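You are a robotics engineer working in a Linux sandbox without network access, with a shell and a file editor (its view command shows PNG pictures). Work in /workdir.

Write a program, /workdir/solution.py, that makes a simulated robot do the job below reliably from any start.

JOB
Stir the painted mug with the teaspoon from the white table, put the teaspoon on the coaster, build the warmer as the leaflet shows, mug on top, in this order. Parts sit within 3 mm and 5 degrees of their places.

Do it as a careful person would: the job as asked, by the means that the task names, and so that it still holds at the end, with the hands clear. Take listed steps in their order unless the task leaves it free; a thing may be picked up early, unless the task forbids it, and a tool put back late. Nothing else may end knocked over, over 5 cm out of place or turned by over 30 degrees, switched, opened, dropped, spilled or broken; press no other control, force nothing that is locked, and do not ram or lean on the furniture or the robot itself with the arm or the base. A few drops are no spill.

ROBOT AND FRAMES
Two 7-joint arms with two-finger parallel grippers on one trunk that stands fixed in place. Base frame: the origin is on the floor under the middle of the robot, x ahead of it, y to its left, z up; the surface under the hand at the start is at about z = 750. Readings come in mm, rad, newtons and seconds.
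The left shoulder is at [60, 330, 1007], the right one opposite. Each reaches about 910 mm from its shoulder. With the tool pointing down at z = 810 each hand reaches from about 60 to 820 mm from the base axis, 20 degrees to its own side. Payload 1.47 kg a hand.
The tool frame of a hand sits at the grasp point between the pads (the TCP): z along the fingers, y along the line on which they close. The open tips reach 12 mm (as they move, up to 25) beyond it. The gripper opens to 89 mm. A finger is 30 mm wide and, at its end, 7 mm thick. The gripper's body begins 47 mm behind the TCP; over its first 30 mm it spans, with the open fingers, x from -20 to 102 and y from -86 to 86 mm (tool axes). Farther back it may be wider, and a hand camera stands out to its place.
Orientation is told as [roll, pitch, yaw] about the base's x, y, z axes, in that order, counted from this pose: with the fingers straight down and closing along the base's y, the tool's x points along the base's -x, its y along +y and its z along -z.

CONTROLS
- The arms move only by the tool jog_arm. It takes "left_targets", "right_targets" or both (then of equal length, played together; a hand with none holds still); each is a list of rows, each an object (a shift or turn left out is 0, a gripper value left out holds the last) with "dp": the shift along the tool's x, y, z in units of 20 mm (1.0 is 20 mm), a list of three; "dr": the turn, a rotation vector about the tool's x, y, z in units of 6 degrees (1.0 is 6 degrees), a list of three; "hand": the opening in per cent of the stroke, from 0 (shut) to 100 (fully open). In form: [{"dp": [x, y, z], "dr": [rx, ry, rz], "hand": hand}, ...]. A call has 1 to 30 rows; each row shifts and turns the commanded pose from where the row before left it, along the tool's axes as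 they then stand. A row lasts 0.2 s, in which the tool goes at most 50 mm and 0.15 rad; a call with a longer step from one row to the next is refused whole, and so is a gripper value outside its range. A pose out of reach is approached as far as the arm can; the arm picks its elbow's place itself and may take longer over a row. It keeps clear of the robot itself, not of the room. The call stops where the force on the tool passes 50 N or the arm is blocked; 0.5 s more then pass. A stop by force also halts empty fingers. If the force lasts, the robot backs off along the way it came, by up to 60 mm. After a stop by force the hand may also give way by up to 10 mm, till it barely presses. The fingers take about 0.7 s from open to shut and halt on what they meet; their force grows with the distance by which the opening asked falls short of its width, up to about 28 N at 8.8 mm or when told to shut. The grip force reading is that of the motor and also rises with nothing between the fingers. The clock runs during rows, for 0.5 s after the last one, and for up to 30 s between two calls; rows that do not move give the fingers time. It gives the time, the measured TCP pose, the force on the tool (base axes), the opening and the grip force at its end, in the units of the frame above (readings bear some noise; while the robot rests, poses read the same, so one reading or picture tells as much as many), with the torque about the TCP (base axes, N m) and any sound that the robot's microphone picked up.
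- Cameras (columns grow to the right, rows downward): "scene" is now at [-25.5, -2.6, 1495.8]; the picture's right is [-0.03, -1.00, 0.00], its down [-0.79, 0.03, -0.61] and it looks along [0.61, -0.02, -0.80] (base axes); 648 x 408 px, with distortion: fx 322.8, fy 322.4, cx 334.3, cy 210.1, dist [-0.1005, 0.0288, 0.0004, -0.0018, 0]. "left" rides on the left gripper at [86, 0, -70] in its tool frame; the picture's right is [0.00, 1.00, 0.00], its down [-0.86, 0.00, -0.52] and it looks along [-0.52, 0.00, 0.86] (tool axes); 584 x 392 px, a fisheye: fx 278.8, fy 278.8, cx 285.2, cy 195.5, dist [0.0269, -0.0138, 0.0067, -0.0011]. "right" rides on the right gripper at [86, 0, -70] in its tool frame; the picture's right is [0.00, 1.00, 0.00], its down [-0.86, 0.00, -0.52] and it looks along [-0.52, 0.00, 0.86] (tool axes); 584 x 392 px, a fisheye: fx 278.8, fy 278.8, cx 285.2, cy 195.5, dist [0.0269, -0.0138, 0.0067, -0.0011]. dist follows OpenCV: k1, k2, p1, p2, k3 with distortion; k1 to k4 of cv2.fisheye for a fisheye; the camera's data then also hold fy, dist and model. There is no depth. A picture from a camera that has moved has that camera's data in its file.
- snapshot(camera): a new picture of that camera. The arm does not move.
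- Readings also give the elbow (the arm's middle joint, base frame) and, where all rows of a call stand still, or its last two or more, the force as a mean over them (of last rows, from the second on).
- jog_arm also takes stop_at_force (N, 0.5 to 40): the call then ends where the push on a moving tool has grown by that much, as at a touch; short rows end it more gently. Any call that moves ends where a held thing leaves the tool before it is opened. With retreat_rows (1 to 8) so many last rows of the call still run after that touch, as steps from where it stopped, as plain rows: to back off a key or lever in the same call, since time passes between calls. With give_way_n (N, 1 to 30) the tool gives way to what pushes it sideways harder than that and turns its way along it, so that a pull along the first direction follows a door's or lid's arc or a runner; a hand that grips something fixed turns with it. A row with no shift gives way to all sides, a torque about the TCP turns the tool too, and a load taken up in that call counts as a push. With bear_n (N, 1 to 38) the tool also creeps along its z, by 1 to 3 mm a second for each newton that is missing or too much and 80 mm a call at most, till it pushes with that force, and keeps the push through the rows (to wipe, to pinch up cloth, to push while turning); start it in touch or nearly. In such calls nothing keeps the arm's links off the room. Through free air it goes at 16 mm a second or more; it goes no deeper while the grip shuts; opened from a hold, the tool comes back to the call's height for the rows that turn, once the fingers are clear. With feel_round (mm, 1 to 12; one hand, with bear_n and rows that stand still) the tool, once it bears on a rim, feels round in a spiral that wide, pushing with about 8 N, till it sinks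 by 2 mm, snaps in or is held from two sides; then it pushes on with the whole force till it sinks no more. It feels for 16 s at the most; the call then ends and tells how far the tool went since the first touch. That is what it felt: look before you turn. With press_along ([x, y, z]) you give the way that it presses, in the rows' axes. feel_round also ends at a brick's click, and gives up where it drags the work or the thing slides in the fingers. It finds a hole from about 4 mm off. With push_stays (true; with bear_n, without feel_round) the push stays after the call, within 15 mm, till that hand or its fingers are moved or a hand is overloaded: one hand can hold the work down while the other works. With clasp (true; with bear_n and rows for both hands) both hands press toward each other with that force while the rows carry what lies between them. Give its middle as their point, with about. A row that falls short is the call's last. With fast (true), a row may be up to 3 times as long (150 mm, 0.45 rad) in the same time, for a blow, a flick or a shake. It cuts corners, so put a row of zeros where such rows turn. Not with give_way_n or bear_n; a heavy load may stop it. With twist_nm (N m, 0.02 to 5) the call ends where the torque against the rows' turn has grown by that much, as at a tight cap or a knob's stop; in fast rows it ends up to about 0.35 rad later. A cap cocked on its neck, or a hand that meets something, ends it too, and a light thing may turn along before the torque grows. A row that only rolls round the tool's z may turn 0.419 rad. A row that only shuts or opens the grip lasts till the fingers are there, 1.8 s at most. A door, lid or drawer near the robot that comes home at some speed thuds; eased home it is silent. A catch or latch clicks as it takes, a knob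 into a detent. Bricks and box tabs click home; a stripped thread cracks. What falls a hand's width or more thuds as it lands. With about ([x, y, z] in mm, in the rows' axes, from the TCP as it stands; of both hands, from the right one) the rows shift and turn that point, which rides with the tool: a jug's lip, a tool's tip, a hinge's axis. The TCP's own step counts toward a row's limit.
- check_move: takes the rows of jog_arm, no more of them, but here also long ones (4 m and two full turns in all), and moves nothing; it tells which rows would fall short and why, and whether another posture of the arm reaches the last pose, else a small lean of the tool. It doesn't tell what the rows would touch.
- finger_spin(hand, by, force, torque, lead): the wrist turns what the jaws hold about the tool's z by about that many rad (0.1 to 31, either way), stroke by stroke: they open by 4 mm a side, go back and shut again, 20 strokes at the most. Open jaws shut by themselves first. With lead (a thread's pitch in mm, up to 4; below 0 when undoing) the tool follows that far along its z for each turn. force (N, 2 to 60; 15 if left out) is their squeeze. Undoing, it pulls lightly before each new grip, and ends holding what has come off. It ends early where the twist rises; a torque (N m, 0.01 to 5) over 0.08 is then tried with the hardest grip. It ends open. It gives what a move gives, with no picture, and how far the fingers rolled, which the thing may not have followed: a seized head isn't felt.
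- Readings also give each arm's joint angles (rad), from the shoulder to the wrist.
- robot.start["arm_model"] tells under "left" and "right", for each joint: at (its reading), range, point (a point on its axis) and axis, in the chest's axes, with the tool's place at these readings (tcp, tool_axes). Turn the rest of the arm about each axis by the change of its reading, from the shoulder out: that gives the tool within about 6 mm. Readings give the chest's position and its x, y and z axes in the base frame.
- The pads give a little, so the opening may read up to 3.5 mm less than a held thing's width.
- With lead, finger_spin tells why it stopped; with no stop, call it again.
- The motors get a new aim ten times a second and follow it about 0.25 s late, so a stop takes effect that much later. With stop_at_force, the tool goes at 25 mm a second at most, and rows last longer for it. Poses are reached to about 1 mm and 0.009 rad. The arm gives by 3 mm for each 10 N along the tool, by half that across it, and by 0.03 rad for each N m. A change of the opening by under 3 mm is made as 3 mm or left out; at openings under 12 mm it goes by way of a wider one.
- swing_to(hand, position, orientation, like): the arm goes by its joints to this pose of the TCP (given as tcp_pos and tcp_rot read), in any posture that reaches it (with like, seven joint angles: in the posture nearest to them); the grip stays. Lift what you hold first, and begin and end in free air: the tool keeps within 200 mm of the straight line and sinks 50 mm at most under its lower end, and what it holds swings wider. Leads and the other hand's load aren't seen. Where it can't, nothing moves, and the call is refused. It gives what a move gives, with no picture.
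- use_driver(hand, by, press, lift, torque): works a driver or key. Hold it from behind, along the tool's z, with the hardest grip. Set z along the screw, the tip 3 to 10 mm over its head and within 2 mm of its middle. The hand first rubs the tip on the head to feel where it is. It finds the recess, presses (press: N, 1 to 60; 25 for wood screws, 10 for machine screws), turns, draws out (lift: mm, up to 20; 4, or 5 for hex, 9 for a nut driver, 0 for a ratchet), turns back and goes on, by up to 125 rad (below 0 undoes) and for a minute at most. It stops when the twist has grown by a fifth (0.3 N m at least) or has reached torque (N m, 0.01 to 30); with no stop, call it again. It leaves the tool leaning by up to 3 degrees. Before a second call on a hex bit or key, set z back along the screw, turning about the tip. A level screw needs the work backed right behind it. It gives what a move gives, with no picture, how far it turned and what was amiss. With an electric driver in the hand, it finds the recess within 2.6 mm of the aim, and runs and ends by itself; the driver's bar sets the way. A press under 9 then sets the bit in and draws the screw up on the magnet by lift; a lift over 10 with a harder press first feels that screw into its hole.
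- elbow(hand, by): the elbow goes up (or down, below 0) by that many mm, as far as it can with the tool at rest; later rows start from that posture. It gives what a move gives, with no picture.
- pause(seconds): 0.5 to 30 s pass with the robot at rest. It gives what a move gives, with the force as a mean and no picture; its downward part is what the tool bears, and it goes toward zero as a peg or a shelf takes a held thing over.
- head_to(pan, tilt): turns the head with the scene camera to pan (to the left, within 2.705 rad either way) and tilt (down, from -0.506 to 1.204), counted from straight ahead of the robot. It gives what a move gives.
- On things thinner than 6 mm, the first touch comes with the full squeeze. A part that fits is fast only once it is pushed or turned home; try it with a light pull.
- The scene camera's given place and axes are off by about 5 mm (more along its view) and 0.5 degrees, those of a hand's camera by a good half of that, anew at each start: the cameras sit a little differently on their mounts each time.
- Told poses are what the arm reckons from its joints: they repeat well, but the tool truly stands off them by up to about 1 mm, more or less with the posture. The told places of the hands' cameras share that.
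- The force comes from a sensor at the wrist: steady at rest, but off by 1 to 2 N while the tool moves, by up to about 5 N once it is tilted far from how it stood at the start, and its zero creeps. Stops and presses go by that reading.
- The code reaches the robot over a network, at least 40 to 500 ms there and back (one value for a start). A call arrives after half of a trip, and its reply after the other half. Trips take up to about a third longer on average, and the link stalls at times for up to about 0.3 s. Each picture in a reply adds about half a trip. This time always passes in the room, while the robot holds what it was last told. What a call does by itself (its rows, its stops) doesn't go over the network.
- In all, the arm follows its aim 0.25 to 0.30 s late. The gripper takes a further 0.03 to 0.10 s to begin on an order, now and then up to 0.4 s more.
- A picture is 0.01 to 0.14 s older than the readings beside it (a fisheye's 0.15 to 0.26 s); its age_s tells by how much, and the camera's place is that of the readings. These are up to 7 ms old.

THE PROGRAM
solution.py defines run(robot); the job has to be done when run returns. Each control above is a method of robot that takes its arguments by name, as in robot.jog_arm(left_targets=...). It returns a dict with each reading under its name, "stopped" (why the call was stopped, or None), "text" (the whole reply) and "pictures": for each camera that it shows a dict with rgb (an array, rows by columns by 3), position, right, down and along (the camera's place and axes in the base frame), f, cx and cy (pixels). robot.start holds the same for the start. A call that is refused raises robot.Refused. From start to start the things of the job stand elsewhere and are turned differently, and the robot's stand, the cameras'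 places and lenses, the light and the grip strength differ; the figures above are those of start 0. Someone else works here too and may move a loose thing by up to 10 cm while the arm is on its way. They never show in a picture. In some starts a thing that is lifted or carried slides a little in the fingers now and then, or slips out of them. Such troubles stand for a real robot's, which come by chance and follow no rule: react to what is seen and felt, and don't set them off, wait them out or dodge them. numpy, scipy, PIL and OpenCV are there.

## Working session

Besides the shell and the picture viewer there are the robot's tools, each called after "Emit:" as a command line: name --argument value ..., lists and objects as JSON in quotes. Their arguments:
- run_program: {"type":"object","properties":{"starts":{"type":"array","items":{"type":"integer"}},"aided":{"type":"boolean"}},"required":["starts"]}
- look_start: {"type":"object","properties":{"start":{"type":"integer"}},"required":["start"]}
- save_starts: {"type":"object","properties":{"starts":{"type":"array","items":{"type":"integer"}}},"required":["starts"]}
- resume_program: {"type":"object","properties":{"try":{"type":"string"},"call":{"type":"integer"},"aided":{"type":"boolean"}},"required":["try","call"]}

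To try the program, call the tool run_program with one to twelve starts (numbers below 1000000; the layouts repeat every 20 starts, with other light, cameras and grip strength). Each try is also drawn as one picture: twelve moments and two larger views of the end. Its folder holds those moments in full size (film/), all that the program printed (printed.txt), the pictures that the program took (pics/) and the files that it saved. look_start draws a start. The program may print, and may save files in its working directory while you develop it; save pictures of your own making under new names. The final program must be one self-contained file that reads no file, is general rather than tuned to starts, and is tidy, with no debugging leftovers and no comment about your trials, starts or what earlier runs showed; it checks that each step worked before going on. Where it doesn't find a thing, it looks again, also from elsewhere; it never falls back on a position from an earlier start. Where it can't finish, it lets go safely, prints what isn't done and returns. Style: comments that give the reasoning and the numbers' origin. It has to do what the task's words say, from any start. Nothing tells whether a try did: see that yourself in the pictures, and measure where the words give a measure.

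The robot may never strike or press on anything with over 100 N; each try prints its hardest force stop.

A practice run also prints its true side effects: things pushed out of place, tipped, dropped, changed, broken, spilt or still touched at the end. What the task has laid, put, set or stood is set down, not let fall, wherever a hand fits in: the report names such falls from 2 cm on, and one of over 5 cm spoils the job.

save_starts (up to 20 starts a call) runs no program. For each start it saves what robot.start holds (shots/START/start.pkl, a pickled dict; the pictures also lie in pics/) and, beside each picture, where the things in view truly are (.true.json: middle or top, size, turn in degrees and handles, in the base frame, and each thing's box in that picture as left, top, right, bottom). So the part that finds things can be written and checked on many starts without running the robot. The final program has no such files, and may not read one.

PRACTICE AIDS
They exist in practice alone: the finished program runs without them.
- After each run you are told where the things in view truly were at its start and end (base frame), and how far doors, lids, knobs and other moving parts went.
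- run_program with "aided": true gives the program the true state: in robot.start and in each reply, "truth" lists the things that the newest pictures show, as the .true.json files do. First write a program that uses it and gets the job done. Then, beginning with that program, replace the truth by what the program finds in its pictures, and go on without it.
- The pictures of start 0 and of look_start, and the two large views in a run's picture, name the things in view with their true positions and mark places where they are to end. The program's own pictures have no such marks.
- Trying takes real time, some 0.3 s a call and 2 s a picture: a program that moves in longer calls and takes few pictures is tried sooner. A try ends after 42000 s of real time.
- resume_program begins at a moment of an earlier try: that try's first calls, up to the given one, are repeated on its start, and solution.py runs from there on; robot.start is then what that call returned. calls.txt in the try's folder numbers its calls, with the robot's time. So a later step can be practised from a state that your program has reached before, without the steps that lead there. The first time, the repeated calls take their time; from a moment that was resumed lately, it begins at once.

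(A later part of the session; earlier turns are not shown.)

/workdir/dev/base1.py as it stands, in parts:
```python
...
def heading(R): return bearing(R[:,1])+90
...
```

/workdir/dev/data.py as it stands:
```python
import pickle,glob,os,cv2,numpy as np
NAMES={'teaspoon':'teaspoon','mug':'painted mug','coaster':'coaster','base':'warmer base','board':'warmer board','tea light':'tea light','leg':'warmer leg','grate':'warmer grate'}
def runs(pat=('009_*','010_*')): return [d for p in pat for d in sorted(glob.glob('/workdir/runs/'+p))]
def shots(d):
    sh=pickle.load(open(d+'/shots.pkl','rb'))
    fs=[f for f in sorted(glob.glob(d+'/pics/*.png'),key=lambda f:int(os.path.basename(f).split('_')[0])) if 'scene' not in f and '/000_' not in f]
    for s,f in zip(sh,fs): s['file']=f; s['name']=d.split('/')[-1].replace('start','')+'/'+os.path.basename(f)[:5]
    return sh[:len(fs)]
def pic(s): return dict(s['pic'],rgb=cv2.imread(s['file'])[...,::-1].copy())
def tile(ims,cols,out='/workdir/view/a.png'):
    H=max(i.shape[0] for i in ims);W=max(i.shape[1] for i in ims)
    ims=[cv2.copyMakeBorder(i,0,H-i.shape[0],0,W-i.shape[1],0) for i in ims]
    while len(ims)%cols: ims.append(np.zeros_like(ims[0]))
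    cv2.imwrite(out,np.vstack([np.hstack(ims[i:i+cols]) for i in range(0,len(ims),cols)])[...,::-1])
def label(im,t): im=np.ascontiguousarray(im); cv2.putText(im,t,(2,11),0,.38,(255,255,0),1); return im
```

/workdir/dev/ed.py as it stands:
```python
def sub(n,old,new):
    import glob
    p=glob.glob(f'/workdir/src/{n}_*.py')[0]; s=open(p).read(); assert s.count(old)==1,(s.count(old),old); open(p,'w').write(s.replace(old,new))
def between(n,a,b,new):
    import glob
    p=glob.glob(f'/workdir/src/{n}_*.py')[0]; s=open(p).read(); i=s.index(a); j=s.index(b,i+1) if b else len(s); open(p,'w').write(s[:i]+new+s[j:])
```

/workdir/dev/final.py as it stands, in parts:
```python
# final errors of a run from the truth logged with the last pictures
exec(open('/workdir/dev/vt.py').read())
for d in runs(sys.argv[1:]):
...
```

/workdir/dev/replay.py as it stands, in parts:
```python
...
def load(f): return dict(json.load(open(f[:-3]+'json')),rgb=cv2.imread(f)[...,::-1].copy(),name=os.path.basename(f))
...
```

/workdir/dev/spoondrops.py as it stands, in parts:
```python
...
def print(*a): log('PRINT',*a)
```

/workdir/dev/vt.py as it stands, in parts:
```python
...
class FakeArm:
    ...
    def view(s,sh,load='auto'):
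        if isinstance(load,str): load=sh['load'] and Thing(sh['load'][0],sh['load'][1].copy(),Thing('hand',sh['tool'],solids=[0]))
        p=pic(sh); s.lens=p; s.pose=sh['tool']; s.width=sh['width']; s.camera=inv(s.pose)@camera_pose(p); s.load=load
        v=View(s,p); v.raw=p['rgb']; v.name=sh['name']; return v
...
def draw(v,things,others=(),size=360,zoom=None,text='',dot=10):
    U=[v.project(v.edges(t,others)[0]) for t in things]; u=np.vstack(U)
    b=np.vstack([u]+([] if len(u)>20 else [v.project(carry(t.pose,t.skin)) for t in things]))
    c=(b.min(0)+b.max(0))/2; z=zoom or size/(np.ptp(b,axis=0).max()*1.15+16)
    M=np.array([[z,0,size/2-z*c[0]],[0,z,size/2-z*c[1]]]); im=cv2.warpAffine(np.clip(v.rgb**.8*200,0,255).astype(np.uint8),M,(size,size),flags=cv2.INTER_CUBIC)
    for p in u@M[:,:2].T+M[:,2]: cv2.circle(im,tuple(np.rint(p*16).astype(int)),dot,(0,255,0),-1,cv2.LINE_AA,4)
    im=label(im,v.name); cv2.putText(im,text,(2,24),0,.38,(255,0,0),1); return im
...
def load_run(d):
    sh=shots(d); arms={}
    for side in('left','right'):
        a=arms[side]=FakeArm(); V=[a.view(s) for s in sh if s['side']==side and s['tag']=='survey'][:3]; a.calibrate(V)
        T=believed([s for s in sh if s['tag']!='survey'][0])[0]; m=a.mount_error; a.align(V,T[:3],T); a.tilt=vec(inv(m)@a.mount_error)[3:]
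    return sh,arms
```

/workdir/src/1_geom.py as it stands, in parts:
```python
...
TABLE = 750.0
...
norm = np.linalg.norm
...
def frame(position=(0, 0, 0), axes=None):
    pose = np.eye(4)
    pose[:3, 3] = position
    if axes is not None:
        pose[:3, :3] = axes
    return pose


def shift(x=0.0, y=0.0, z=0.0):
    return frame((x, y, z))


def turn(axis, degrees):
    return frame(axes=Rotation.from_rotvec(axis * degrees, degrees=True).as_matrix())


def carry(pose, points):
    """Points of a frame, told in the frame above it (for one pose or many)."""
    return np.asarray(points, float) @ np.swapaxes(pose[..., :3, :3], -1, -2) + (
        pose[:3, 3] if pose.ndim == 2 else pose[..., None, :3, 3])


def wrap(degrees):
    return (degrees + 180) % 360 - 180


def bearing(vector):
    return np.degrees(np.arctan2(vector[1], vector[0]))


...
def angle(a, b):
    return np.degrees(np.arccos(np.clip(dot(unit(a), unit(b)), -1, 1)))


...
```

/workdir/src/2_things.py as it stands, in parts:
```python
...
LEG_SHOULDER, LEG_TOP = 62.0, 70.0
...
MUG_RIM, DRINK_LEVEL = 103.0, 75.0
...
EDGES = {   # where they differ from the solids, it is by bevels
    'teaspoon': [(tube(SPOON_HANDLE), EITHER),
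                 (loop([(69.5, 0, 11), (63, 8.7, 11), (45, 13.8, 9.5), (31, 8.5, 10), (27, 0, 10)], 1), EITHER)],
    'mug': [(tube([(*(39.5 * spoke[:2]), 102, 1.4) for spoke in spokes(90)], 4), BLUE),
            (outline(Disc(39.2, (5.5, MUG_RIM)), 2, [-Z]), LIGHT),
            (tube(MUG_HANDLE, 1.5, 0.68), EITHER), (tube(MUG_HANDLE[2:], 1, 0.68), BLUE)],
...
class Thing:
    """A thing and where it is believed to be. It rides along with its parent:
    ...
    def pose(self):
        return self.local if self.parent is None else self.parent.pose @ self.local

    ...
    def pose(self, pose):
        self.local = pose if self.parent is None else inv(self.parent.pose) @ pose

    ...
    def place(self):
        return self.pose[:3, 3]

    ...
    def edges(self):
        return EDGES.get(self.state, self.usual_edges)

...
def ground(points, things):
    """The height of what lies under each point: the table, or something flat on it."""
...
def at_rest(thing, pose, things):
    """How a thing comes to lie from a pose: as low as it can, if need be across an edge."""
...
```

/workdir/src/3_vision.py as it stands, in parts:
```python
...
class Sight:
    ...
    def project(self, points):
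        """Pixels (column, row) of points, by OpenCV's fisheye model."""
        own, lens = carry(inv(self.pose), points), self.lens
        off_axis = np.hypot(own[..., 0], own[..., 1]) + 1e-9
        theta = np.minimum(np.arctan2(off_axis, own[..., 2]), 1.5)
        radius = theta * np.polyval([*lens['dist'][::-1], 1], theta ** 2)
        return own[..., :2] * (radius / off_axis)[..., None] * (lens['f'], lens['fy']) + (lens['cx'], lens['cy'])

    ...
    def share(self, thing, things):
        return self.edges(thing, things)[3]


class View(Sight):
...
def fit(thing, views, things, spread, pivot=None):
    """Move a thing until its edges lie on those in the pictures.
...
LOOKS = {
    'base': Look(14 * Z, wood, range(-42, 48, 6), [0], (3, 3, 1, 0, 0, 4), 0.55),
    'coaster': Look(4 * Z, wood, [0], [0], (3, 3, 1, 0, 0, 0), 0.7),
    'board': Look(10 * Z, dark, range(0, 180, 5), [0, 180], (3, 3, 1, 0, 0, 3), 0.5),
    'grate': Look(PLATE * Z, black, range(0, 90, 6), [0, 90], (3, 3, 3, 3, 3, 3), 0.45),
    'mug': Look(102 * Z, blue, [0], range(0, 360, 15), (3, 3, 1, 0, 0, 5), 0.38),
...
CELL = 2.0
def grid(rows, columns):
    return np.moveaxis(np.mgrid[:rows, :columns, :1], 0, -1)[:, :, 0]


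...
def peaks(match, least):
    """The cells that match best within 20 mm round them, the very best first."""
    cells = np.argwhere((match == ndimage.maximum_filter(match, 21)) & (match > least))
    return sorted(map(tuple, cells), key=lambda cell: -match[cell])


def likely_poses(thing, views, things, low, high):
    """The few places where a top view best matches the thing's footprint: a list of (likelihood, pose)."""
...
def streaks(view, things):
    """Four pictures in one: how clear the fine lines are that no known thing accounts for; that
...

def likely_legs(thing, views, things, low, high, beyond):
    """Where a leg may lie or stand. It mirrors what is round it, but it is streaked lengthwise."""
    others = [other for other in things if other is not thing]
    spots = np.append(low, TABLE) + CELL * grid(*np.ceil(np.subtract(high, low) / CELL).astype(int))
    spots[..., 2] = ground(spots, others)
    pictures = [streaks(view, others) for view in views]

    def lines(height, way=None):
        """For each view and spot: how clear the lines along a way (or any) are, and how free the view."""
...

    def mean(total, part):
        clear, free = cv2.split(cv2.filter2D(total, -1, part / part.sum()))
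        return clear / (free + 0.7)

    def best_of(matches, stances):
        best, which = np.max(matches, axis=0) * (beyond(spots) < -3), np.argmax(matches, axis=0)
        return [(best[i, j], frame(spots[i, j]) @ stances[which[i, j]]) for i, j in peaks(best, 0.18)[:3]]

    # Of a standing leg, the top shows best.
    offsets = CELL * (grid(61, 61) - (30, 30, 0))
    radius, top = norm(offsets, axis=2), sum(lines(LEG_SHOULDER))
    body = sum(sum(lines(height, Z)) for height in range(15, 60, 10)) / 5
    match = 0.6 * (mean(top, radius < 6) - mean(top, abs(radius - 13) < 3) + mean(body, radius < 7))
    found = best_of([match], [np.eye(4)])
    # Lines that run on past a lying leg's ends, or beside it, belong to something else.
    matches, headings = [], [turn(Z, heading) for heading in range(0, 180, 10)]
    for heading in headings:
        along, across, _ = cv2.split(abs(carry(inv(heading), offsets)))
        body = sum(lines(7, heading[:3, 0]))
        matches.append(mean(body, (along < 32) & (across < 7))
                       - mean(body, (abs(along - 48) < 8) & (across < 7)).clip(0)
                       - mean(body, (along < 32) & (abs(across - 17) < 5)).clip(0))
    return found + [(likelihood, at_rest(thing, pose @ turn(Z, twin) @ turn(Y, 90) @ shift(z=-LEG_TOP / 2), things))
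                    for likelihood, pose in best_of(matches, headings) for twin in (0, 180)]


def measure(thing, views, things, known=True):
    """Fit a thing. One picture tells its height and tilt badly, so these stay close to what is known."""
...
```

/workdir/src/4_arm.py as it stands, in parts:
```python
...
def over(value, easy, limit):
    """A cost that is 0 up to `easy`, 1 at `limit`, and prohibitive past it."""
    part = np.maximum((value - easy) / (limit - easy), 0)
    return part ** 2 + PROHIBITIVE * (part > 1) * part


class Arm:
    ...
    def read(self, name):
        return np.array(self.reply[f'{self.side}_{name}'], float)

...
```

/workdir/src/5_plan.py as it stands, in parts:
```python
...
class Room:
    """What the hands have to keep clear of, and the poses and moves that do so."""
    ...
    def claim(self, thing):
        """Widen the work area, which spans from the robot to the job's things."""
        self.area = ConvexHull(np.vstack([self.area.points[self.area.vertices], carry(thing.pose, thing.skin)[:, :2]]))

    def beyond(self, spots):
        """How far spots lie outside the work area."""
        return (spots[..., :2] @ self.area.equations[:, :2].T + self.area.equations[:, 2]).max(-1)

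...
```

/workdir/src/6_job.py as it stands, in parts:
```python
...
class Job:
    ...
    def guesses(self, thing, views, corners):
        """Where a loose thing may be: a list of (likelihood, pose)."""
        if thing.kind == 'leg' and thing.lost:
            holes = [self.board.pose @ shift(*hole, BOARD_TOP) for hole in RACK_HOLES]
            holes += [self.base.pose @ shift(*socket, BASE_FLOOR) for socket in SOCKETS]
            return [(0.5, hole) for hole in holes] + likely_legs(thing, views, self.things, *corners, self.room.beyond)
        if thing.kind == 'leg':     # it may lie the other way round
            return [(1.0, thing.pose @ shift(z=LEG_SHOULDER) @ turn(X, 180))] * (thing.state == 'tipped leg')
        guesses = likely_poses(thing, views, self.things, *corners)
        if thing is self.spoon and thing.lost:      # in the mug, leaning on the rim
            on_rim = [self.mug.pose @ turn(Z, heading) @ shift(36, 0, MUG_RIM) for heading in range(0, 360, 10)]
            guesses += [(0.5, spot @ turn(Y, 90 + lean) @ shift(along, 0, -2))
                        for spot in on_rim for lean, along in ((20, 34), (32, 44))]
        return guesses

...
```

```bash
cd /workdir && cat > /tmp/s1.py <<'E'
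exec(open('/workdir/dev/vt.py').read())
ims=[]
for n,cases in {163:[1],164:[4],165:[2,3,6],166:[7],168:[2,4],169:[7,8],171:[0,2]}.items():
    sh,arms=load_run(f'/workdir/runs/024_start{n}')
    for c in cases:
        S=[s for s in sh if s['case']==c and s['tag']!='survey']
        s=S[2]; nxt=sh[[x['n'] for x in sh].index(s['n'])+1]
        v=arms[s['side']].view(s); T=[Thing(k,p) for k,p,_ in nxt['things']]
        ims.append(draw(v,[T[5]],T,size=380,zoom=1.7,text=f'{n}/{c}',dot=6))
tile(ims,4,'/tmp/a.png')
E
python3 /tmp/s1.py; grep -v -E 'check|snap' runs/024_start163/log.txt | awk '/INJECT 1/{f=1} f' | cut -c1-140 | head -42
```

```text
INJECT 1 tea light
   . 43 156 90.5 r 1 [543.7 137.4 846.6] h 120 t -6 F [-0.5  0.6 -0.3] w 0.0 j [ 44  50   4  63  -9  69 -70]
   . 44 158 91.7 r 1 [543.7 137.4 846.6] h 120 t -6 F [-0.2  0.5  0.1] w 14.0 j [ 44  50   4  63  -9  69 -70]
   . 45 160 93.4 r 4 [542.9 137.  887.1] h 120 t -6 F [-0.1  0.7  0. ] w 14.0 j [ 44  48   4  60  -9  74 -71]
   . 46 162 95.1 r 1 [543.4 136.6 886.5] h 120 t -6 F [-0.1  0.5  0.1] w 88.8 j [ 44  48   4  60  -9  74 -71]
   . 48 166 97.4 r 4 [551.1 123.5 869.4] h 120 t 0 F [0.1 0.  0.3] w 88.8 j [ 39  45   6  67  -5  67 -75]
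   . 51 173 102.2 r 14 [535.8 -10.  901.6] h 90 t 48 F [-0.5  0.7  0.2] w 88.8 j [   2   18   21  117   61   44 -114]
   . 54 185 107.9 r 18 [506.4 135.7 869.4] h 30 t 0 F [0.3 0.4 0.3] w 88.8 j [51 40 -7 77  5 64 13]
LOC teaspoon 3 views 80 guesses first 0.33 best 0.69 share 1.00 [546.1 135.9 750.6] moved 19.6 4.5 err [0.1 0.9 0.6] tilt 0/18 dyaw -1.1 3.0
PLAN teaspoon mug right 122 12 0.2s
   . 57 200 116.6 r 16 [563.8 108.  869.1] h 122 t 0 F [0.2 0.2 0.3] w 88.8 j [ 36  45   8  67  -6  67 -78]
LOC teaspoon 1 views 8 guesses first 0.81 best 0.81 share 1.00 [546.1 135.7 750. ] moved 0.7 0.2 err [ 0.1  0.7 -0. ] tilt 0/18 dyaw -1.1 0.
   . 59 206 119.5 r 1 [563.8 108.  869.1] h 122 t 0 F [0.3 0.4 0.3] w 27.6 j [ 36  45   8  67  -6  67 -78]
   . 61 209 122.1 r 7 [559.5 114.3 798.2] h 122 t 12 F [0.2 0.5 0.3] w 27.6 j [ 29  50  13  74   2  56 -85]
LOC teaspoon 1 views 0 guesses first 0.67 best 0.67 share 1.00 [546.3 135.6 749.9] moved 0.2 0.1 err [ 0.3  0.6 -0.1] tilt 0/18 dyaw -1.1 0.
   . 63 212 123.9 r 2 [559.5 113.3 793.6] h 122 t 12 F [-0.2  0.4  0.1] w 27.6 j [ 29  50  13  74   2  55 -85]
   . 64 214 125.1 r 2 [560.9 114.2 793.9] h 122 t 12 F [0.  0.3 0.2] w 27.6 j [ 29  51  14  73   2  56 -86]
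   . 65 216 126.4 r 2 [559.6 113.1 793.8] h 122 t 12 F [0. 0. 0.] w 27.6 j [ 29  50  14  74   2  55 -85]
   . 66 218 128.1 r 3 [559.8 113.5 783.5] h 122 t 12 F [0.2 0.9 0.5] w 27.6 j [ 29  51  13  74   2  54 -85] stopped in row 3 (right hand): t
   . 67 219 129.2 r 1 [559.6 113.5 783.6] h 122 t 12 F [-0.1  0.4  0.3] w 27.6 j [ 29  51  13  74   2  54 -85]
   . 68 222 130.6 r 1 [559.6 113.6 783.6] h 122 t 12 F [0.  0.6 0.1] w 0.0 j [ 29  51  13  74   2  54 -85]
PRINT the fingers missed the teaspoon; trying again
   . 69 225 131.9 r 1 [559.7 113.6 783.6] h 122 t 12 F [0.2 0.4 0.2] w 14.0 j [ 29  51  13  74   2  54 -85]
   . 70 227 133.4 r 3 [559.4 114.2 814.3] h 122 t 12 F [-0.2  0.5 -0.1] w 14.0 j [ 29  48  14  74   2  57 -84]
   . 71 228 135.0 r 1 [559.5 114.2 814.2] h 122 t 12 F [ 0.1  0.4 -0.2] w 88.3 j [ 29  48  14  74   2  58 -85]
   . 73 232 137.6 r 5 [563.4 108.2 876. ] h 122 t 0 F [ 0.   0.5 -0.1] w 88.3 j [ 36  45   9  67  -7  68 -77]
   . 76 240 142.4 r 14 [550.5 -25.9 907. ] h 92 t 48 F [-0.3  0.4  0.1] w 88.3 j [  -5   20   26  114   56   46 -113]
   . 79 250 148.0 r 18 [518.1 119.1 874.5] h 31 t 0 F [0.1 0.7 0.5] w 88.3 j [46 39 -3 78  2 63 12]
LOC teaspoon 3 views 80 guesses first 0.71 best 0.71 share 1.00 [546.3 135.5 750.8] moved 6.6 17.1 err [0.3 0.4 0.8] tilt 0/18 dyaw -1.1 3.1
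PLAN teaspoon mug right 122 12 0.2s
   . 82 266 156.8 r 15 [563.  107.5 868.7] h 122 t 0 F [-0.2  0.4 -0.3] w 88.3 j [ 34  45  11  68  -9  67 -76]
LOC teaspoon 1 views 8 guesses first 0.79 best 0.79 share 1.00 [546.1 135.2 750. ] moved 0.8 0.4 err [0.1 0.2 0. ] tilt 0/18 dyaw -1.2 0.2s
   . 84 271 159.5 r 1 [563.1 107.4 868.7] h 122 t 0 F [-0.4  0.6 -0.3] w 28.3 j [ 34  45  11  68  -9  67 -76]
   . 86 274 162.1 r 7 [559.9 113.3 797.8] h 122 t 12 F [-0.4  0.3  0.1] w 28.3 j [ 27  50  17  74  -1  55 -83]
LOC teaspoon 1 views 0 guesses first 0.71 best 0.71 share 1.00 [546.2 135.6 750.2] moved 0.4 0.3 err [0.2 0.6 0.2] tilt 0/18 dyaw -0.9 0.0s
   . 88 277 163.9 r 2 [559.6 113.6 793.7] h 122 t 12 F [-0.3  0.6  0.2] w 28.3 j [ 27  51  17  74  -1  55 -84]
   . 89 280 165.6 r 3 [559.4 113.4 784.3] h 122 t 12 F [-0.5  1.   0.5] w 28.3 j [ 27  52  17  74  -1  55 -84] stopped in row 3 (right hand)
   . 90 283 166.7 r 1 [559.3 113.5 784.4] h 122 t 12 F [-0.4  0.5  0.6] w 28.3 j [ 27  52  17  74  -1  55 -84]
PRINT the fingers met something on their way to the teaspoon; trying again
   . 91 284 167.9 r 1 [559.3 113.5 784.4] h 122 t 12 F [-0.4  0.8  0.2] w 42.3 j [ 27  52  17  74  -1  55 -84]
   . 92 287 169.6 r 4 [559.2 113.5 824.5] h 122 t 12 F [ 0.   0.5 -0.2] w 42.3 j [ 27  48  17  73  -1  59 -83]
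   . 93 288 171.1 r 1 [559.2 113.4 824.5] h 122 t 12 F [-0.3  0.3 -0.2] w 88.8 j [ 27  48  17  73  -1  59 -83]
```

View /tmp/a.png

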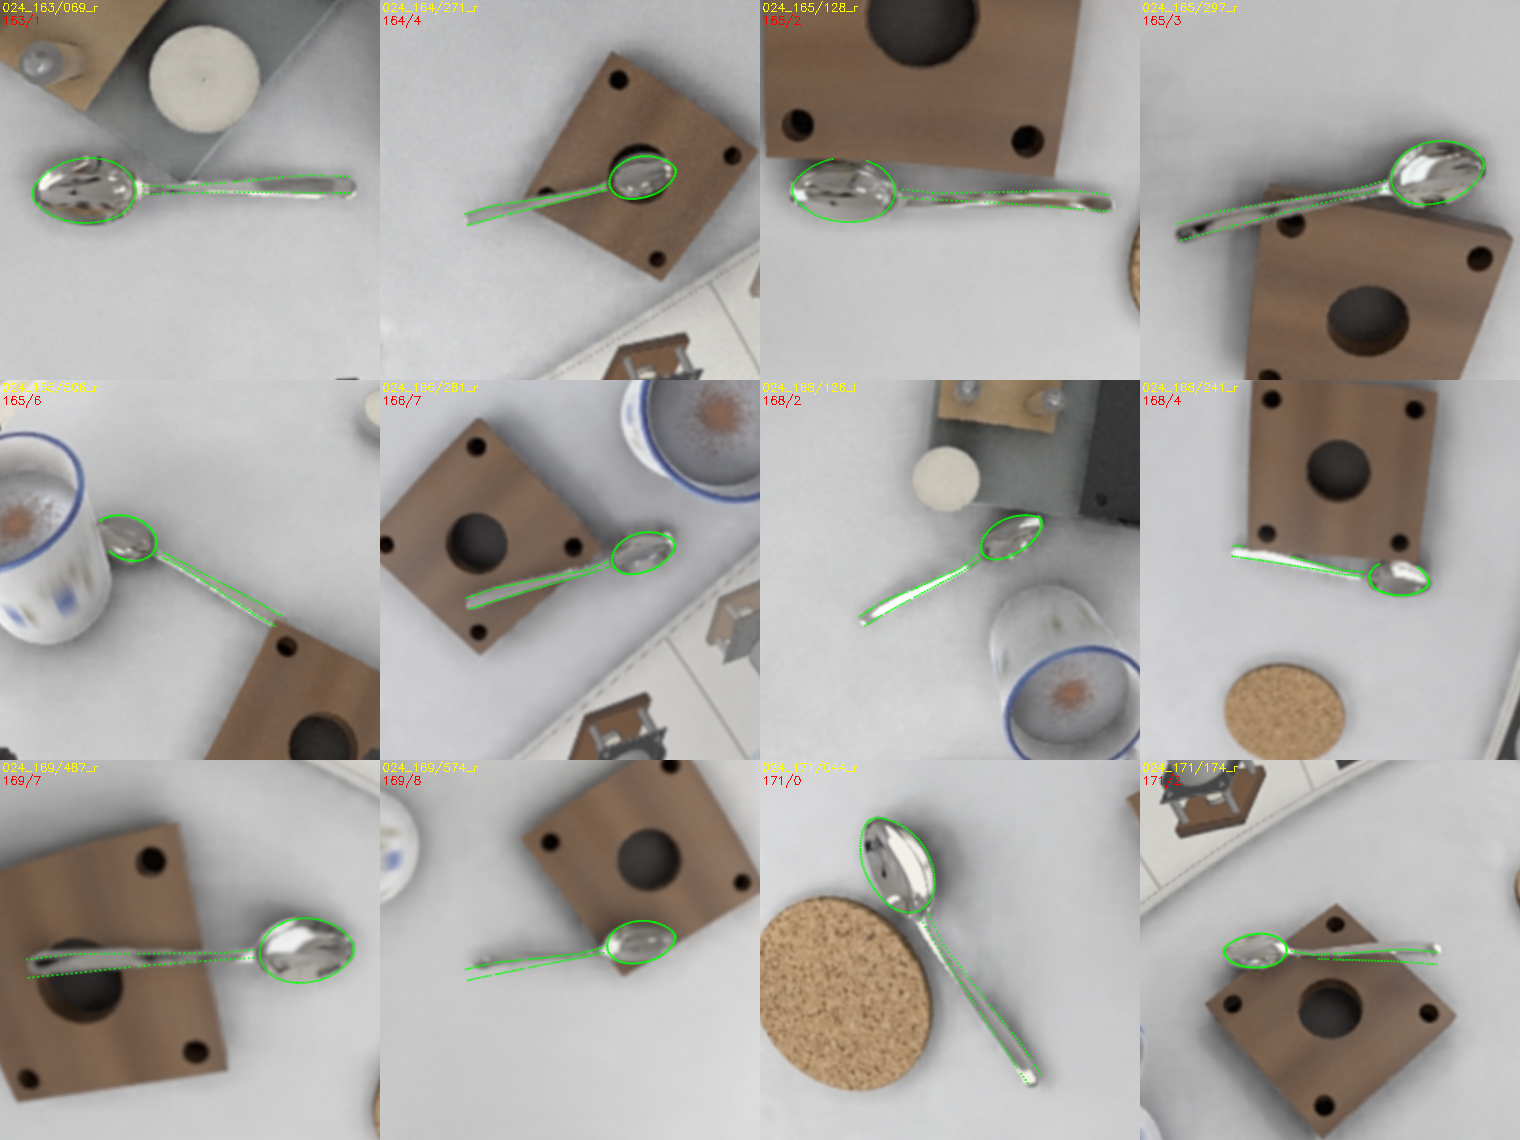

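```bash
cd /workdir; for n in 165 169; do grep -v -E 'check|snap' runs/024_start$n/log.txt | grep -B6 -A1 -E 'stopped in row.*(passed|50|force)' | sed 's/ j \[[^]]*\]//' | cut -c1-190 | head -9; echo; done; grep -v -E 'check|snap' runs/024_start164/log.txt | awk '/INJECT 4/{f=1} f' | sed 's/ j \[[^]]*\]//' | grep -B6 -E 'missed' | cut -c1-135 | head -15
```

```text
   . 159 528 346.5 r 2 [ 554.8 -291.6  796.6] h 269 t 26 F [ 0.4  0.1 -0.2] w 17.6
   . 160 530 347.8 r 2 [ 554.  -291.3  795.7] h 269 t 26 F [-0.1  0.5 -0.5] w 17.6
   . 161 532 349.2 r 2 [ 554.2 -290.2  796.8] h 269 t 25 F [ 0.6  0.7 -0.4] w 17.6
   . 162 537 350.9 r 4 [ 555.2 -291.   781.6] h 269 t 25 F [0.  0.7 0. ] w 17.6
   . 163 539 352.4 r 9 [ 555.3 -290.7  781.4] h 269 t 25 F [0.  0.7 0.2] w 17.6 stopped in row 3 (right hand): touch
   . 164 540 353.6 r 1 [ 555.4 -290.8  781.4] h 269 t 25 F [0.  0.6 0.2] w 17.6
   . 165 542 355.0 r 1 [ 556.1 -290.1  783.7] h 269 t 25 F [ 0.1  0.5 -0.1] w 0.0 stops so far: 1, the hardest at 50 N stopped in row 1 (right hand): the force on the tool passed its limit a
PRINT the right arm was stopped: stopped in row 1 (right hand): the force on the tool passed its limit at 50 N (the readings are from after the stop); the commanded pose is now the measured 
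   . 166 544 356.4 r 1 [ 556.1 -290.2  784.3] h 269 t 25 F [0.4 0.2 1.6] w 14.0 stops so far: 1, the hardest at 50 N

   . 228 692 422.5 r 2 [ 619.8 -187.9  818.7] h 231 t 16 F [ 0.2 -0.8  0.1] w 27.6
   . 229 694 423.6 r 2 [ 620.7 -188.9  819.9] h 231 t 16 F [-0.1 -1.   0.6] w 27.6
   . 230 696 425.3 r 5 [ 619.7 -187.9  800.5] h 231 t 16 F [ 0.7 -0.9  0.3] w 27.6
   . 231 698 427.7 r 9 [ 619.1 -187.6  790.9] h 231 t 16 F [ 0.7 -1.  -0.1] w 27.6
   . 232 699 428.6 r 1 [ 619.3 -187.5  791.2] h 231 t 16 F [ 0.5 -1.3  0. ] w 27.6
   . 233 701 429.9 r 1 [ 619.6 -187.5  792.1] h 231 t 16 F [ 0.5 -0.4  2.3] w 5.7
   . 234 703 430.9 r 5 [ 620.6 -186.9  794.3] h 231 t 16 F [1.3 0.6 4. ] w 0.0 stops so far: 1, the hardest at 50 N stopped in row 2 (right hand): the force on the tool passed its limit at 5
PRINT the teaspoon slipped out of the fingers; trying again

   . 244 762 458.6 r 2 [ 619.7 -232.5  820.6] h 65 t 28 F [0.  0.1 0.6] w 27.5
   . 245 764 459.8 r 2 [ 618.5 -232.2  821.7] h 65 t 28 F [ 0.1 -0.1  0.4] w 27.5
   . 246 766 461.7 r 6 [ 619.8 -231.9  800.1] h 65 t 28 F [ 0.1 -0.1  0.5] w 27.5
   . 247 768 463.4 r 9 [ 620.5 -232.7  798.7] h 65 t 28 F [ 0.1 -0.1  0.8] w 27.5 stopped in row 5 (right hand): touch
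   . 248 770 464.3 r 1 [ 620.4 -232.6  798.4] h 65 t 28 F [-0.2 -0.3  0.9] w 27.5
   . 249 772 465.6 r 1 [ 620.6 -232.5  799.2] h 65 t 28 F [0.3 0.2 2.6] w 0.0
PRINT the fingers missed the teaspoon; trying again
--
   . 269 820 499.0 r 3 [ 615.8 -237.   819.1] h 66 t 39 F [0.1 0.1 0.4] w 27.5
   . 270 821 500.1 r 2 [ 615.7 -236.9  818.3] h 66 t 39 F [-0.1  0.1  0.6] w 27.5
   . 271 823 501.8 r 5 [ 615.7 -236.8  800. ] h 66 t 39 F [0.1 0.1 0.7] w 27.5
   . 272 826 503.6 r 9 [ 615.5 -236.8  797.5] h 66 t 39 F [0.  0.2 0.7] w 27.5 stopped in row 6 (right hand): touch
   . 273 827 504.5 r 1 [ 614.5 -236.7  797.5] h 66 t 39 F [0.1 0.1 0.7] w 27.5
   . 274 829 505.8 r 1 [ 615.9 -237.3  799.3] h 66 t 39 F [ 1.1 -0.3  3.6] w 0.0
PRINT the fingers missed the teaspoon; trying again
```

```bash
cd /workdir
cat > /tmp/s2.py <<'E'
exec(open('/workdir/dev/vt.py').read())
def cases(pats=('024_*',)):
    for d in runs(pats):
        sh,arms=load_run(d)
        for c in sorted({s['case'] for s in sh}-{0}):
            S=[s for s in sh if s['case']==c][:3]
            if len(S)<3: continue
            t=[t for s in S for t in s['truth'] if t['name']=='teaspoon']
            if not t: continue
            T=[Thing(k,p.copy()) for k,p,_ in S[0]['things']]; T[5].lost=True
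            room=Room(T,[]); [room.claim(Thing(k,p)) for k,p,_ in [s for s in sh if s['tag']!='survey'][0]['things']]
            yield f'{d[-3:]}/{c}',[arms[s['side']].view(s) for s in S],T,t[-1],room
def near(P,t,d=10,a=10): return norm(carry(P,(0,0,7))[:2]-t['centre'][:2])<d and abs(wrap(bearing(P[:3,0])-t['yaw']))<a
E
cat > /tmp/s3.py <<'E'
exec(open('/tmp/s2.py').read())
def likely_spoons(thing, views, things, low, high):
    others = [other for other in things if other is not thing]
    spots = np.append(low, TABLE) + CELL * grid(*np.ceil(np.subtract(high, low) / CELL).astype(int))
    pictures = [streaks(view, others) for view in views]
    def lines(height, way):
        for view, picture in zip(views, pictures):
            pixels = view.project(spots + height * Z)
            clear, cosine, sine, free = cv2.split(cv2.remap(picture, pixels.astype(np.float32), None, cv2.INTER_LINEAR))
            twice = 2 * np.angle((view.project(spots + height * Z + way) - pixels) @ (1, 1j))
            yield np.dstack([cosine * np.cos(twice) + sine * np.sin(twice), free])
    fields=[]
    for h in (7,14,21,28):
        a,b=sum(lines(h,X)),sum(lines(h,X+Y)); fields.append([(t[...,0]/(t[...,1]+.7)).astype(np.float32) for t in(a,b)])
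    fields=np.array(fields).transpose(1,2,3,0).copy()
    M=[]; turns=range(0,360,4)
    for deg in turns:
        parts=[]
        for edge,_ in EDGES['teaspoon']:
            p,o=(carry(turn(Z,deg),x) for x in edge(1000*Z)); tw=-(o@(1,1j,0))**2/len(p); m=0
            for f,w in zip(fields,(tw.real,tw.imag)):
                K=np.histogram2d(*p.T[:2],71,[(-71,71)]*2,weights=w)[0]; m=m+cv2.filter2D(f,-1,K,borderType=cv2.BORDER_CONSTANT)
            parts.append(ndimage.maximum_filter(m.max(2),3))
        M.append(parts)
    M=np.array(M).clip(0); out={}
    for k,m in dict(geo=np.sqrt(M[:,0]*M[:,1]),mn=np.minimum(M[:,0],1.5*M[:,1])).items():
        best,which=m.max(0),m.argmax(0); best=ndimage.gaussian_filter(best,.7)
        out[k]=[(best[i,j],frame(spots[i,j])@turn(Z,turns[which[i,j]]),M[which[i,j],:,i,j]) for i,j in peaks(best,.05)[:8]]
    return out
for name,V,T,t,room in cases():
    th=T[5]; box=(th.place[:2]-150,th.place[:2]+150); t0=time.time(); out=likely_spoons(th,V,T,*box); s=name+' %.1fs'%(time.time()-t0)
    for k,G in out.items():
        r=[i for i,g in enumerate(G) if near(g[1],t)]; f=max([g[0] for g in G if not near(g[1],t,30,30)]+[0])
        s+=f' | {k} '+(f'#{r[0]} {G[r[0]][0]:.2f} {G[r[0]][2] if k=="geo" else ""}' if r else 'NONE')+f' f {f:.2f}'
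    print(s,flush=True)
E
timeout 570 python3 /tmp/s3.py
```

```text
163/1 2.5s | geo #0 0.33 [0.39 0.28] f 0.08 | mn #0 0.39  f 0.17
164/1 2.5s | geo #0 0.24 [0.24 0.25] f 0.22 | mn #1 0.24  f 0.25
164/2 2.4s | geo #0 0.38 [0.38 0.39] f 0.19 | mn #0 0.38  f 0.23
164/3 2.3s | geo #0 0.37 [0.5  0.28] f 0.29 | mn #0 0.42  f 0.32
164/4 2.3s | geo #2 0.24 [0.32 0.18] f 0.30 | mn #2 0.27  f 0.34
165/1 2.2s | geo #0 0.35 [0.45 0.28] f 0.22 | mn #0 0.42  f 0.24
165/2 2.4s | geo #0 0.31 [0.41 0.23] f 0.09 | mn #0 0.35  f 0.17
165/3 2.3s | geo #0 0.31 [0.32 0.3 ] f 0.29 | mn #0 0.33  f 0.32
165/4 2.5s | geo #0 0.35 [0.39 0.32] f 0.18 | mn #0 0.38  f 0.19
165/5 2.6s | geo NONE f 0.21 | mn NONE f 0.22
165/6 2.7s | geo #0 0.30 [0.35 0.26] f 0.15 | mn #0 0.34  f 0.17
165/7 2.6s | geo #0 0.33 [0.33 0.34] f 0.09 | mn #0 0.33  f 0.11
165/8 2.6s | geo #0 0.25 [0.26 0.25] f 0.14 | mn #0 0.26  f 0.16
166/1 2.5s | geo #0 0.22 [0.31 0.16] f 0.11 | mn #0 0.24  f 0.12
166/2 2.5s | geo #0 0.35 [0.41 0.3 ] f 0.20 | mn #0 0.41  f 0.19
166/3 2.5s | geo #0 0.33 [0.36 0.31] f 0.15 | mn #0 0.36  f 0.20
166/4 2.5s | geo #0 0.38 [0.4  0.35] f 0.13 | mn #0 0.41  f 0.13
166/5 2.5s | geo #0 0.33 [0.38 0.29] f 0.14 | mn #0 0.38  f 0.07
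166/6 2.6s | geo #0 0.37 [0.44 0.3 ] f 0.15 | mn #0 0.44  f 0.23
166/7 2.5s | geo #0 0.34 [0.43 0.28] f 0.29 | mn #0 0.41  f 0.30
166/8 2.5s | geo #0 0.27 [0.24 0.29] f 0.23 | mn #1 0.25  f 0.25
167/1 2.4s | geo #0 0.32 [0.53 0.19] f 0.30 | mn #2 0.29  f 0.32
167/2 2.3s | geo #0 0.36 [0.42 0.31] f 0.29 | mn #0 0.42  f 0.33
167/3 2.4s | geo #0 0.32 [0.38 0.26] f 0.28 | mn #0 0.38  f 0.32
167/4 2.4s | geo #0 0.30 [0.32 0.29] f 0.23 | mn #0 0.32  f 0.24
167/5 2.3s | geo #1 0.27 [0.29 0.26] f 0.27 | mn #2 0.29  f 0.32
167/6 2.4s | geo #0 0.32 [0.33 0.32] f 0.13 | mn #0 0.33  f 0.14
167/7 2.4s | geo #0 0.28 [0.28 0.3 ] f 0.25 | mn #3 0.28  f 0.28
167/8 2.4s | geo #1 0.27 [0.39 0.19] f 0.27 | mn #0 0.29  f 0.28
168/1 2.5s | geo #0 0.38 [0.4  0.36] f 0.19 | mn #0 0.40  f 0.22
168/2 2.6s | geo #0 0.25 [0.43 0.15] f 0.17 | mn #0 0.24  f 0.19
168/3 2.6s | geo #0 0.33 [0.37 0.3 ] f 0.06 | mn #0 0.37  f 0.06
168/4 2.6s | geo #0 0.35 [0.45 0.27] f 0.24 | mn #0 0.40  f 0.27
169/1 2.5s | geo #0 0.32 [0.41 0.25] f 0.26 | mn #0 0.37  f 0.30
169/2 2.6s | geo #0 0.31 [0.44 0.22] f 0.18 | mn #0 0.34  f 0.16
169/3 2.6s | geo #0 0.28 [0.29 0.26] f 0.14 | mn #0 0.29  f 0.12
169/4 2.6s | geo #3 0.21 [0.21 0.22] f 0.30 | mn #4 0.21  f 0.32
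169/5 2.4s | geo #0 0.33 [0.37 0.3 ] f 0.29 | mn #0 0.36  f 0.35
169/6 2.6s | geo #0 0.30 [0.37 0.25] f 0.27 | mn #0 0.37  f 0.32
169/7 2.5s | geo #0 0.33 [0.39 0.29] f 0.29 | mn #0 0.39  f 0.31
169/8 2.5s | geo #0 0.23 [0.26 0.22] f 0.13 | mn #0 0.26  f 0.16
171/1 2.4s | geo #0 0.28 [0.34 0.24] f 0.10 | mn #0 0.34  f 0.10
171/2 2.4s | geo #0 0.35 [0.47 0.26] f 0.33 | mn #0 0.40  f 0.38
```

```bash
cd /workdir && python3 - <<'E'
exec(open('dev/ed.py').read())
between(3,"def likely_legs(","    def mean(total, part):",'''class Lines:
    """The fine lines that may be a lost thing's, over the spots between two corners of the table."""

    def __init__(self, thing, views, things, low, high):
        others = [other for other in things if other is not thing]
        self.views, self.pictures = views, [streaks(view, others) for view in views]
        self.spots = np.append(low, TABLE) + CELL * grid(*np.ceil(np.subtract(high, low) / CELL).astype(int))

    def __call__(self, height, way=None):
        """For each spot, summed over the views: how clear the lines along a way (or any) are, and how free the view."""
        total = 0
        for view, picture in zip(self.views, self.pictures):
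            pixels = view.project(self.spots + height * Z)
            clear, cosine, sine, free = cv2.split(cv2.remap(picture, pixels.astype(np.float32), None, cv2.INTER_LINEAR))
            if way is not None:
                twice = 2 * np.angle((view.project(self.spots + height * Z + way) - pixels) @ (1, 1j))
                clear = cosine * np.cos(twice) + sine * np.sin(twice)
            total += np.dstack([clear, free])
        return total


def likely_spoons(thing, lines, things, beyond):
    """Where a spoon may lie on or against something, so that only its outline shows it."""
    # The lines along two ways, 45 degrees apart, give those along any other.
    totals = [np.stack([lines(height, way) for height in (7, 14, 21, 28)], axis=2) for way in (X, X + Y)]
    fields = [np.float32(total[..., 0] / (total[..., 1] + 0.7)) for total in totals]

    def match(edge, heading):
        points, out = carry(heading, edge(1000 * Z))
        twice = -(out @ (1, 1j, 0)) ** 2 / len(out)
        kernels = [np.histogram2d(*points.T[:2], np.arange(-35.5, 36) * CELL, weights=part)[0]
                   for part in (twice.real, twice.imag)]
        by_height = sum(cv2.filter2D(field, -1, kernel) for field, kernel in zip(fields, kernels))
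        return ndimage.maximum_filter(by_height.max(2), 3).clip(0)

    # Handle and bowl must both be there.
    headings = [turn(Z, degrees) for degrees in LOOKS['teaspoon'].turns]
    matches = np.sqrt([np.prod([match(edge, heading) for edge, _ in thing.edges], axis=0) for heading in headings])
    best = ndimage.gaussian_filter(matches.max(0), 0.7) * (beyond(lines.spots) < 15)
    return [(best[cell], at_rest(thing, frame(lines.spots[cell]) @ headings[matches.argmax(0)[cell]], things))
            for cell in peaks(best, 0.15)[:5]]


def likely_legs(thing, lines, things, beyond):
    """Where a leg may lie or stand. It mirrors what is round it, but it is streaked lengthwise."""
    spots = lines.spots
    spots[..., 2] = ground(spots, things)

''')
sub(3,"sum(lines(LEG_SHOULDER))","lines(LEG_SHOULDER)")
sub(3,"sum(sum(lines(height, Z)) for","sum(lines(height, Z) for")
sub(3,"sum(lines(7, heading[:3, 0]))","lines(7, heading[:3, 0])")
sub(6,"            return [(0.5, hole) for hole in holes] + likely_legs(thing, views, self.things, *corners, self.room.beyond)",
"            lines = Lines(thing, views, self.things, *corners)\n            return [(0.5, hole) for hole in holes] + likely_legs(thing, lines, self.things, self.room.beyond)")
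E
cat > /tmp/s4.py <<'E'
exec(open('/tmp/s2.py').read())
R={}
for name,V,T,t,room in cases():
    th=T[5]; box=(th.place[:2]-220,th.place[:2]+220); mug=T[0]
    on_rim=[mug.pose@turn(Z,h)@shift(36,0,MUG_RIM) for h in range(0,360,10)]
    G=dict(blob=likely_poses(th,V,T,*box),line=likely_spoons(th,Lines(th,V,T,*box),T,lambda s:room.beyond(s)-100),mug=[(0.5,spot@turn(Y,90+lean)@shift(along,0,-2)) for spot in on_rim for lean,along in((20,34),(32,44))])
    rows=[]
    for k,gs in G.items():
        for l,g in gs:
            th.pose=g; sc=measure(th,V,T,False); sh=[v.share(th,T) for v in V]; P=th.pose
            bowl=fit(Thing('x',P,solids=th.solids,edges=th.edges[1:]),V,[x for x in T if x is not th],np.zeros(6)) if k!='mug' and sc>.4 else 0
            rows.append(dict(k=k,l=l,sc=sc,seen=max(sh),mean=np.mean(sh),bowl=bowl,out=room.beyond(th.place),ok=near(P,t,5,5),far=not near(P,t,15,20),dz=carry(P,(0,0,7))[2]-t['centre'][2],dz0=carry(g,(0,0,7))[2]-t['centre'][2]))
    R[name]=rows,t
pickle.dump(R,open('/tmp/s4.pkl','wb'))
E
cat > /tmp/s5.py <<'E'
import pickle
for name,(rows,t) in pickle.load(open('/tmp/s4.pkl','rb')).items():
    s=f'{name} t{t["tilt"]:.0f}'
    for k in('blob','line'):
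        r=max([r for r in rows if r['ok'] and r['k']==k],key=lambda r:r['sc'],default=None)
        s+=' |'+(' -' if not r else ' l%.0f s%.0f'%(r['l']*100,r['sc']*100)+(' b%.0f z%.0f>%.0f o%.0f'%(r['bowl']*100,r['dz0'],r['dz'],r['out']) if k=='line' else ''))
    r=max([r for r in rows if r['far'] and r['k']!='mug'],key=lambda r:r['sc'],default=None)
    if r and r['sc']>.4: s+=' | F %s l%.0f s%.0f b%.0f o%.0f'%(r['k'],r['l']*100,r['sc']*100,r['bowl']*100,r['out'])
    r=max([r for r in rows if r['k']=='mug' and r['sc']>.45],key=lambda r:r['mean'],default=None)
    if r: s+=' | M s%.0f seen %.0f/%.0f'%(r['sc']*100,r['seen']*100,r['mean']*100)
    print(s)
E
timeout 575 python3 /tmp/s4.py; python3 /tmp/s5.py
```

```text
163/1 t18 | l-0 s68 | l33 s68 b65 z3>1 o-210 | M s46 seen 11/7
164/1 t12 | l-7 s71 | l24 s71 b69 z11>3 o-137 | F line l30 s50 b28 o15 | M s46 seen 12/9
164/2 t13 | l-7 s61 | l38 s75 b77 z6>2 o-140 | F blob l3 s45 b50 o-107 | M s60 seen 17/7
164/3 t12 | - | l37 s74 b70 z11>1 o-123 | F line l27 s50 b29 o30 | M s50 seen 24/13
164/4 t10 | l11 s77 | l24 s77 b80 z6>2 o-85 | F blob l-8 s50 b55 o-108 | M s48 seen 10/3
165/1 t12 | - | l35 s74 b73 z12>0 o-107 | F line l24 s62 b46 o53 | M s57 seen 19/11
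165/2 t13 | l-6 s70 | l31 s70 b72 z0>1 o-214
165/3 t11 | - | l31 s70 b72 z6>3 o-88 | F blob l-0 s50 b25 o37 | M s48 seen 13/11
165/4 t5 | - | l35 s70 b71 z1>5 o-119 | F blob l-0 s47 b29 o38 | M s59 seen 25/14
165/5 t7 | - | - | F line l17 s55 b33 o33 | M s48 seen 24/16
165/6 t13 | - | l30 s65 b74 z0>1 o-263 | F blob l4 s53 b69 o-359 | M s48 seen 20/14
165/7 t6 | l-5 s78 | l33 s78 b79 z3>4 o-136 | F line l29 s51 b45 o109
165/8 t12 | - | l25 s66 b65 z12>3 o-191 | F line l23 s51 b38 o32
166/1 t6 | - | - | F line l30 s61 b66 o105 | M s57 seen 22/7
166/2 t20 | - | l35 s75 b74 z2>1 o-60 | F line l28 s57 b41 o103 | M s55 seen 27/18
166/3 t16 | l-2 s69 | l33 s72 b78 z0>4 o-127 | F blob l9 s56 b38 o53 | M s72 seen 26/9
166/4 t20 | - | l38 s75 b76 z6>1 o-89 | F blob l0 s55 b54 o73 | M s54 seen 37/12
166/5 t18 | - | l33 s77 b74 z2>2 o-102 | F line l22 s52 b43 o121 | M s54 seen 22/14
166/6 t5 | l-5 s69 | l37 s69 b64 z0>2 o-183 | F blob l-10 s72 b49 o-11 | M s53 seen 15/9
166/7 t12 | - | l34 s72 b70 z5>3 o-9 | F blob l-8 s45 b35 o-5 | M s46 seen 17/14
166/8 t15 | - | l27 s71 b77 z-8>-0 o-35 | F line l22 s47 b39 o65 | M s45 seen 19/7
167/1 t8 | - | l32 s64 b65 z2>2 o-56 | F line l28 s40 b34 o29 | M s51 seen 23/12
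167/2 t12 | l-3 s68 | l36 s81 b82 z14>4 o-70 | F line l30 s56 b48 o63 | M s57 seen 28/9
167/3 t12 | - | l32 s72 b70 z8>1 o-47 | F blob l-6 s55 b63 o-15 | M s52 seen 6/2
167/4 t23 | - | l30 s75 b77 z8>2 o-110 | F blob l-4 s49 b39 o-107 | M s45 seen 38/20
167/5 t12 | - | l27 s61 b57 z10>5 o-47
167/6 t14 | - | l32 s71 b74 z3>3 o-231 | F line l15 s58 b53 o12 | M s46 seen 16/5
167/7 t7 | - | l28 s71 b75 z5>2 o-44 | F line l30 s51 b46 o62 | M s46 seen 27/9
167/8 t6 | - | l27 s74 b73 z3>1 o-99 | F blob l-3 s57 b60 o66
168/1 t20 | - | l38 s72 b75 z7>2 o-144 | F line l30 s46 b35 o73 | M s53 seen 32/17
168/2 t18 | l-7 s63 | l25 s62 b61 z0>1 o-176 | F line l24 s50 b39 o70
168/3 t13 | - | l33 s75 b78 z5>-0 o-75 | F line l25 s60 b43 o108 | M s61 seen 44/18
168/4 t18 | - | l35 s66 b72 z0>-1 o-54 | F blob l1 s47 b27 o59 | M s49 seen 10/3
169/1 t18 | - | l32 s70 b68 z2>0 o-49 | F blob l-6 s50 b22 o19 | M s59 seen 29/10
169/2 t4 | l-5 s76 | l31 s76 b77 z6>2 o-132 | F blob l8 s49 b27 o16 | M s57 seen 15/9
169/3 t6 | - | l28 s69 b65 z9>1 o-93 | F line l36 s52 b53 o11 | M s55 seen 40/18
169/4 t11 | - | l21 s64 b75 z7>4 o-44 | F blob l-11 s44 b49 o-37 | M s50 seen 19/6
169/5 t11 | l-4 s68 | l33 s68 b64 z7>2 o-73 | F line l26 s43 b43 o64 | M s50 seen 31/11
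169/6 t13 | - | l30 s72 b71 z7>-1 o-66 | F blob l-5 s41 b49 o-129 | M s46 seen 30/17
169/7 t11 | - | l33 s69 b70 z8>0 o-50 | F line l28 s46 b31 o30
169/8 t20 | - | l23 s63 b69 z7>11 o-149 | F blob l8 s47 b20 o35 | M s55 seen 16/14
171/1 t176 | - | - | F line l18 s58 b31 o51
171/2 t173 | - | l35 s59 b65 z-2>-4 o-52 | F blob l1 s55 b20 o59 | M s47 seen 17/8
```

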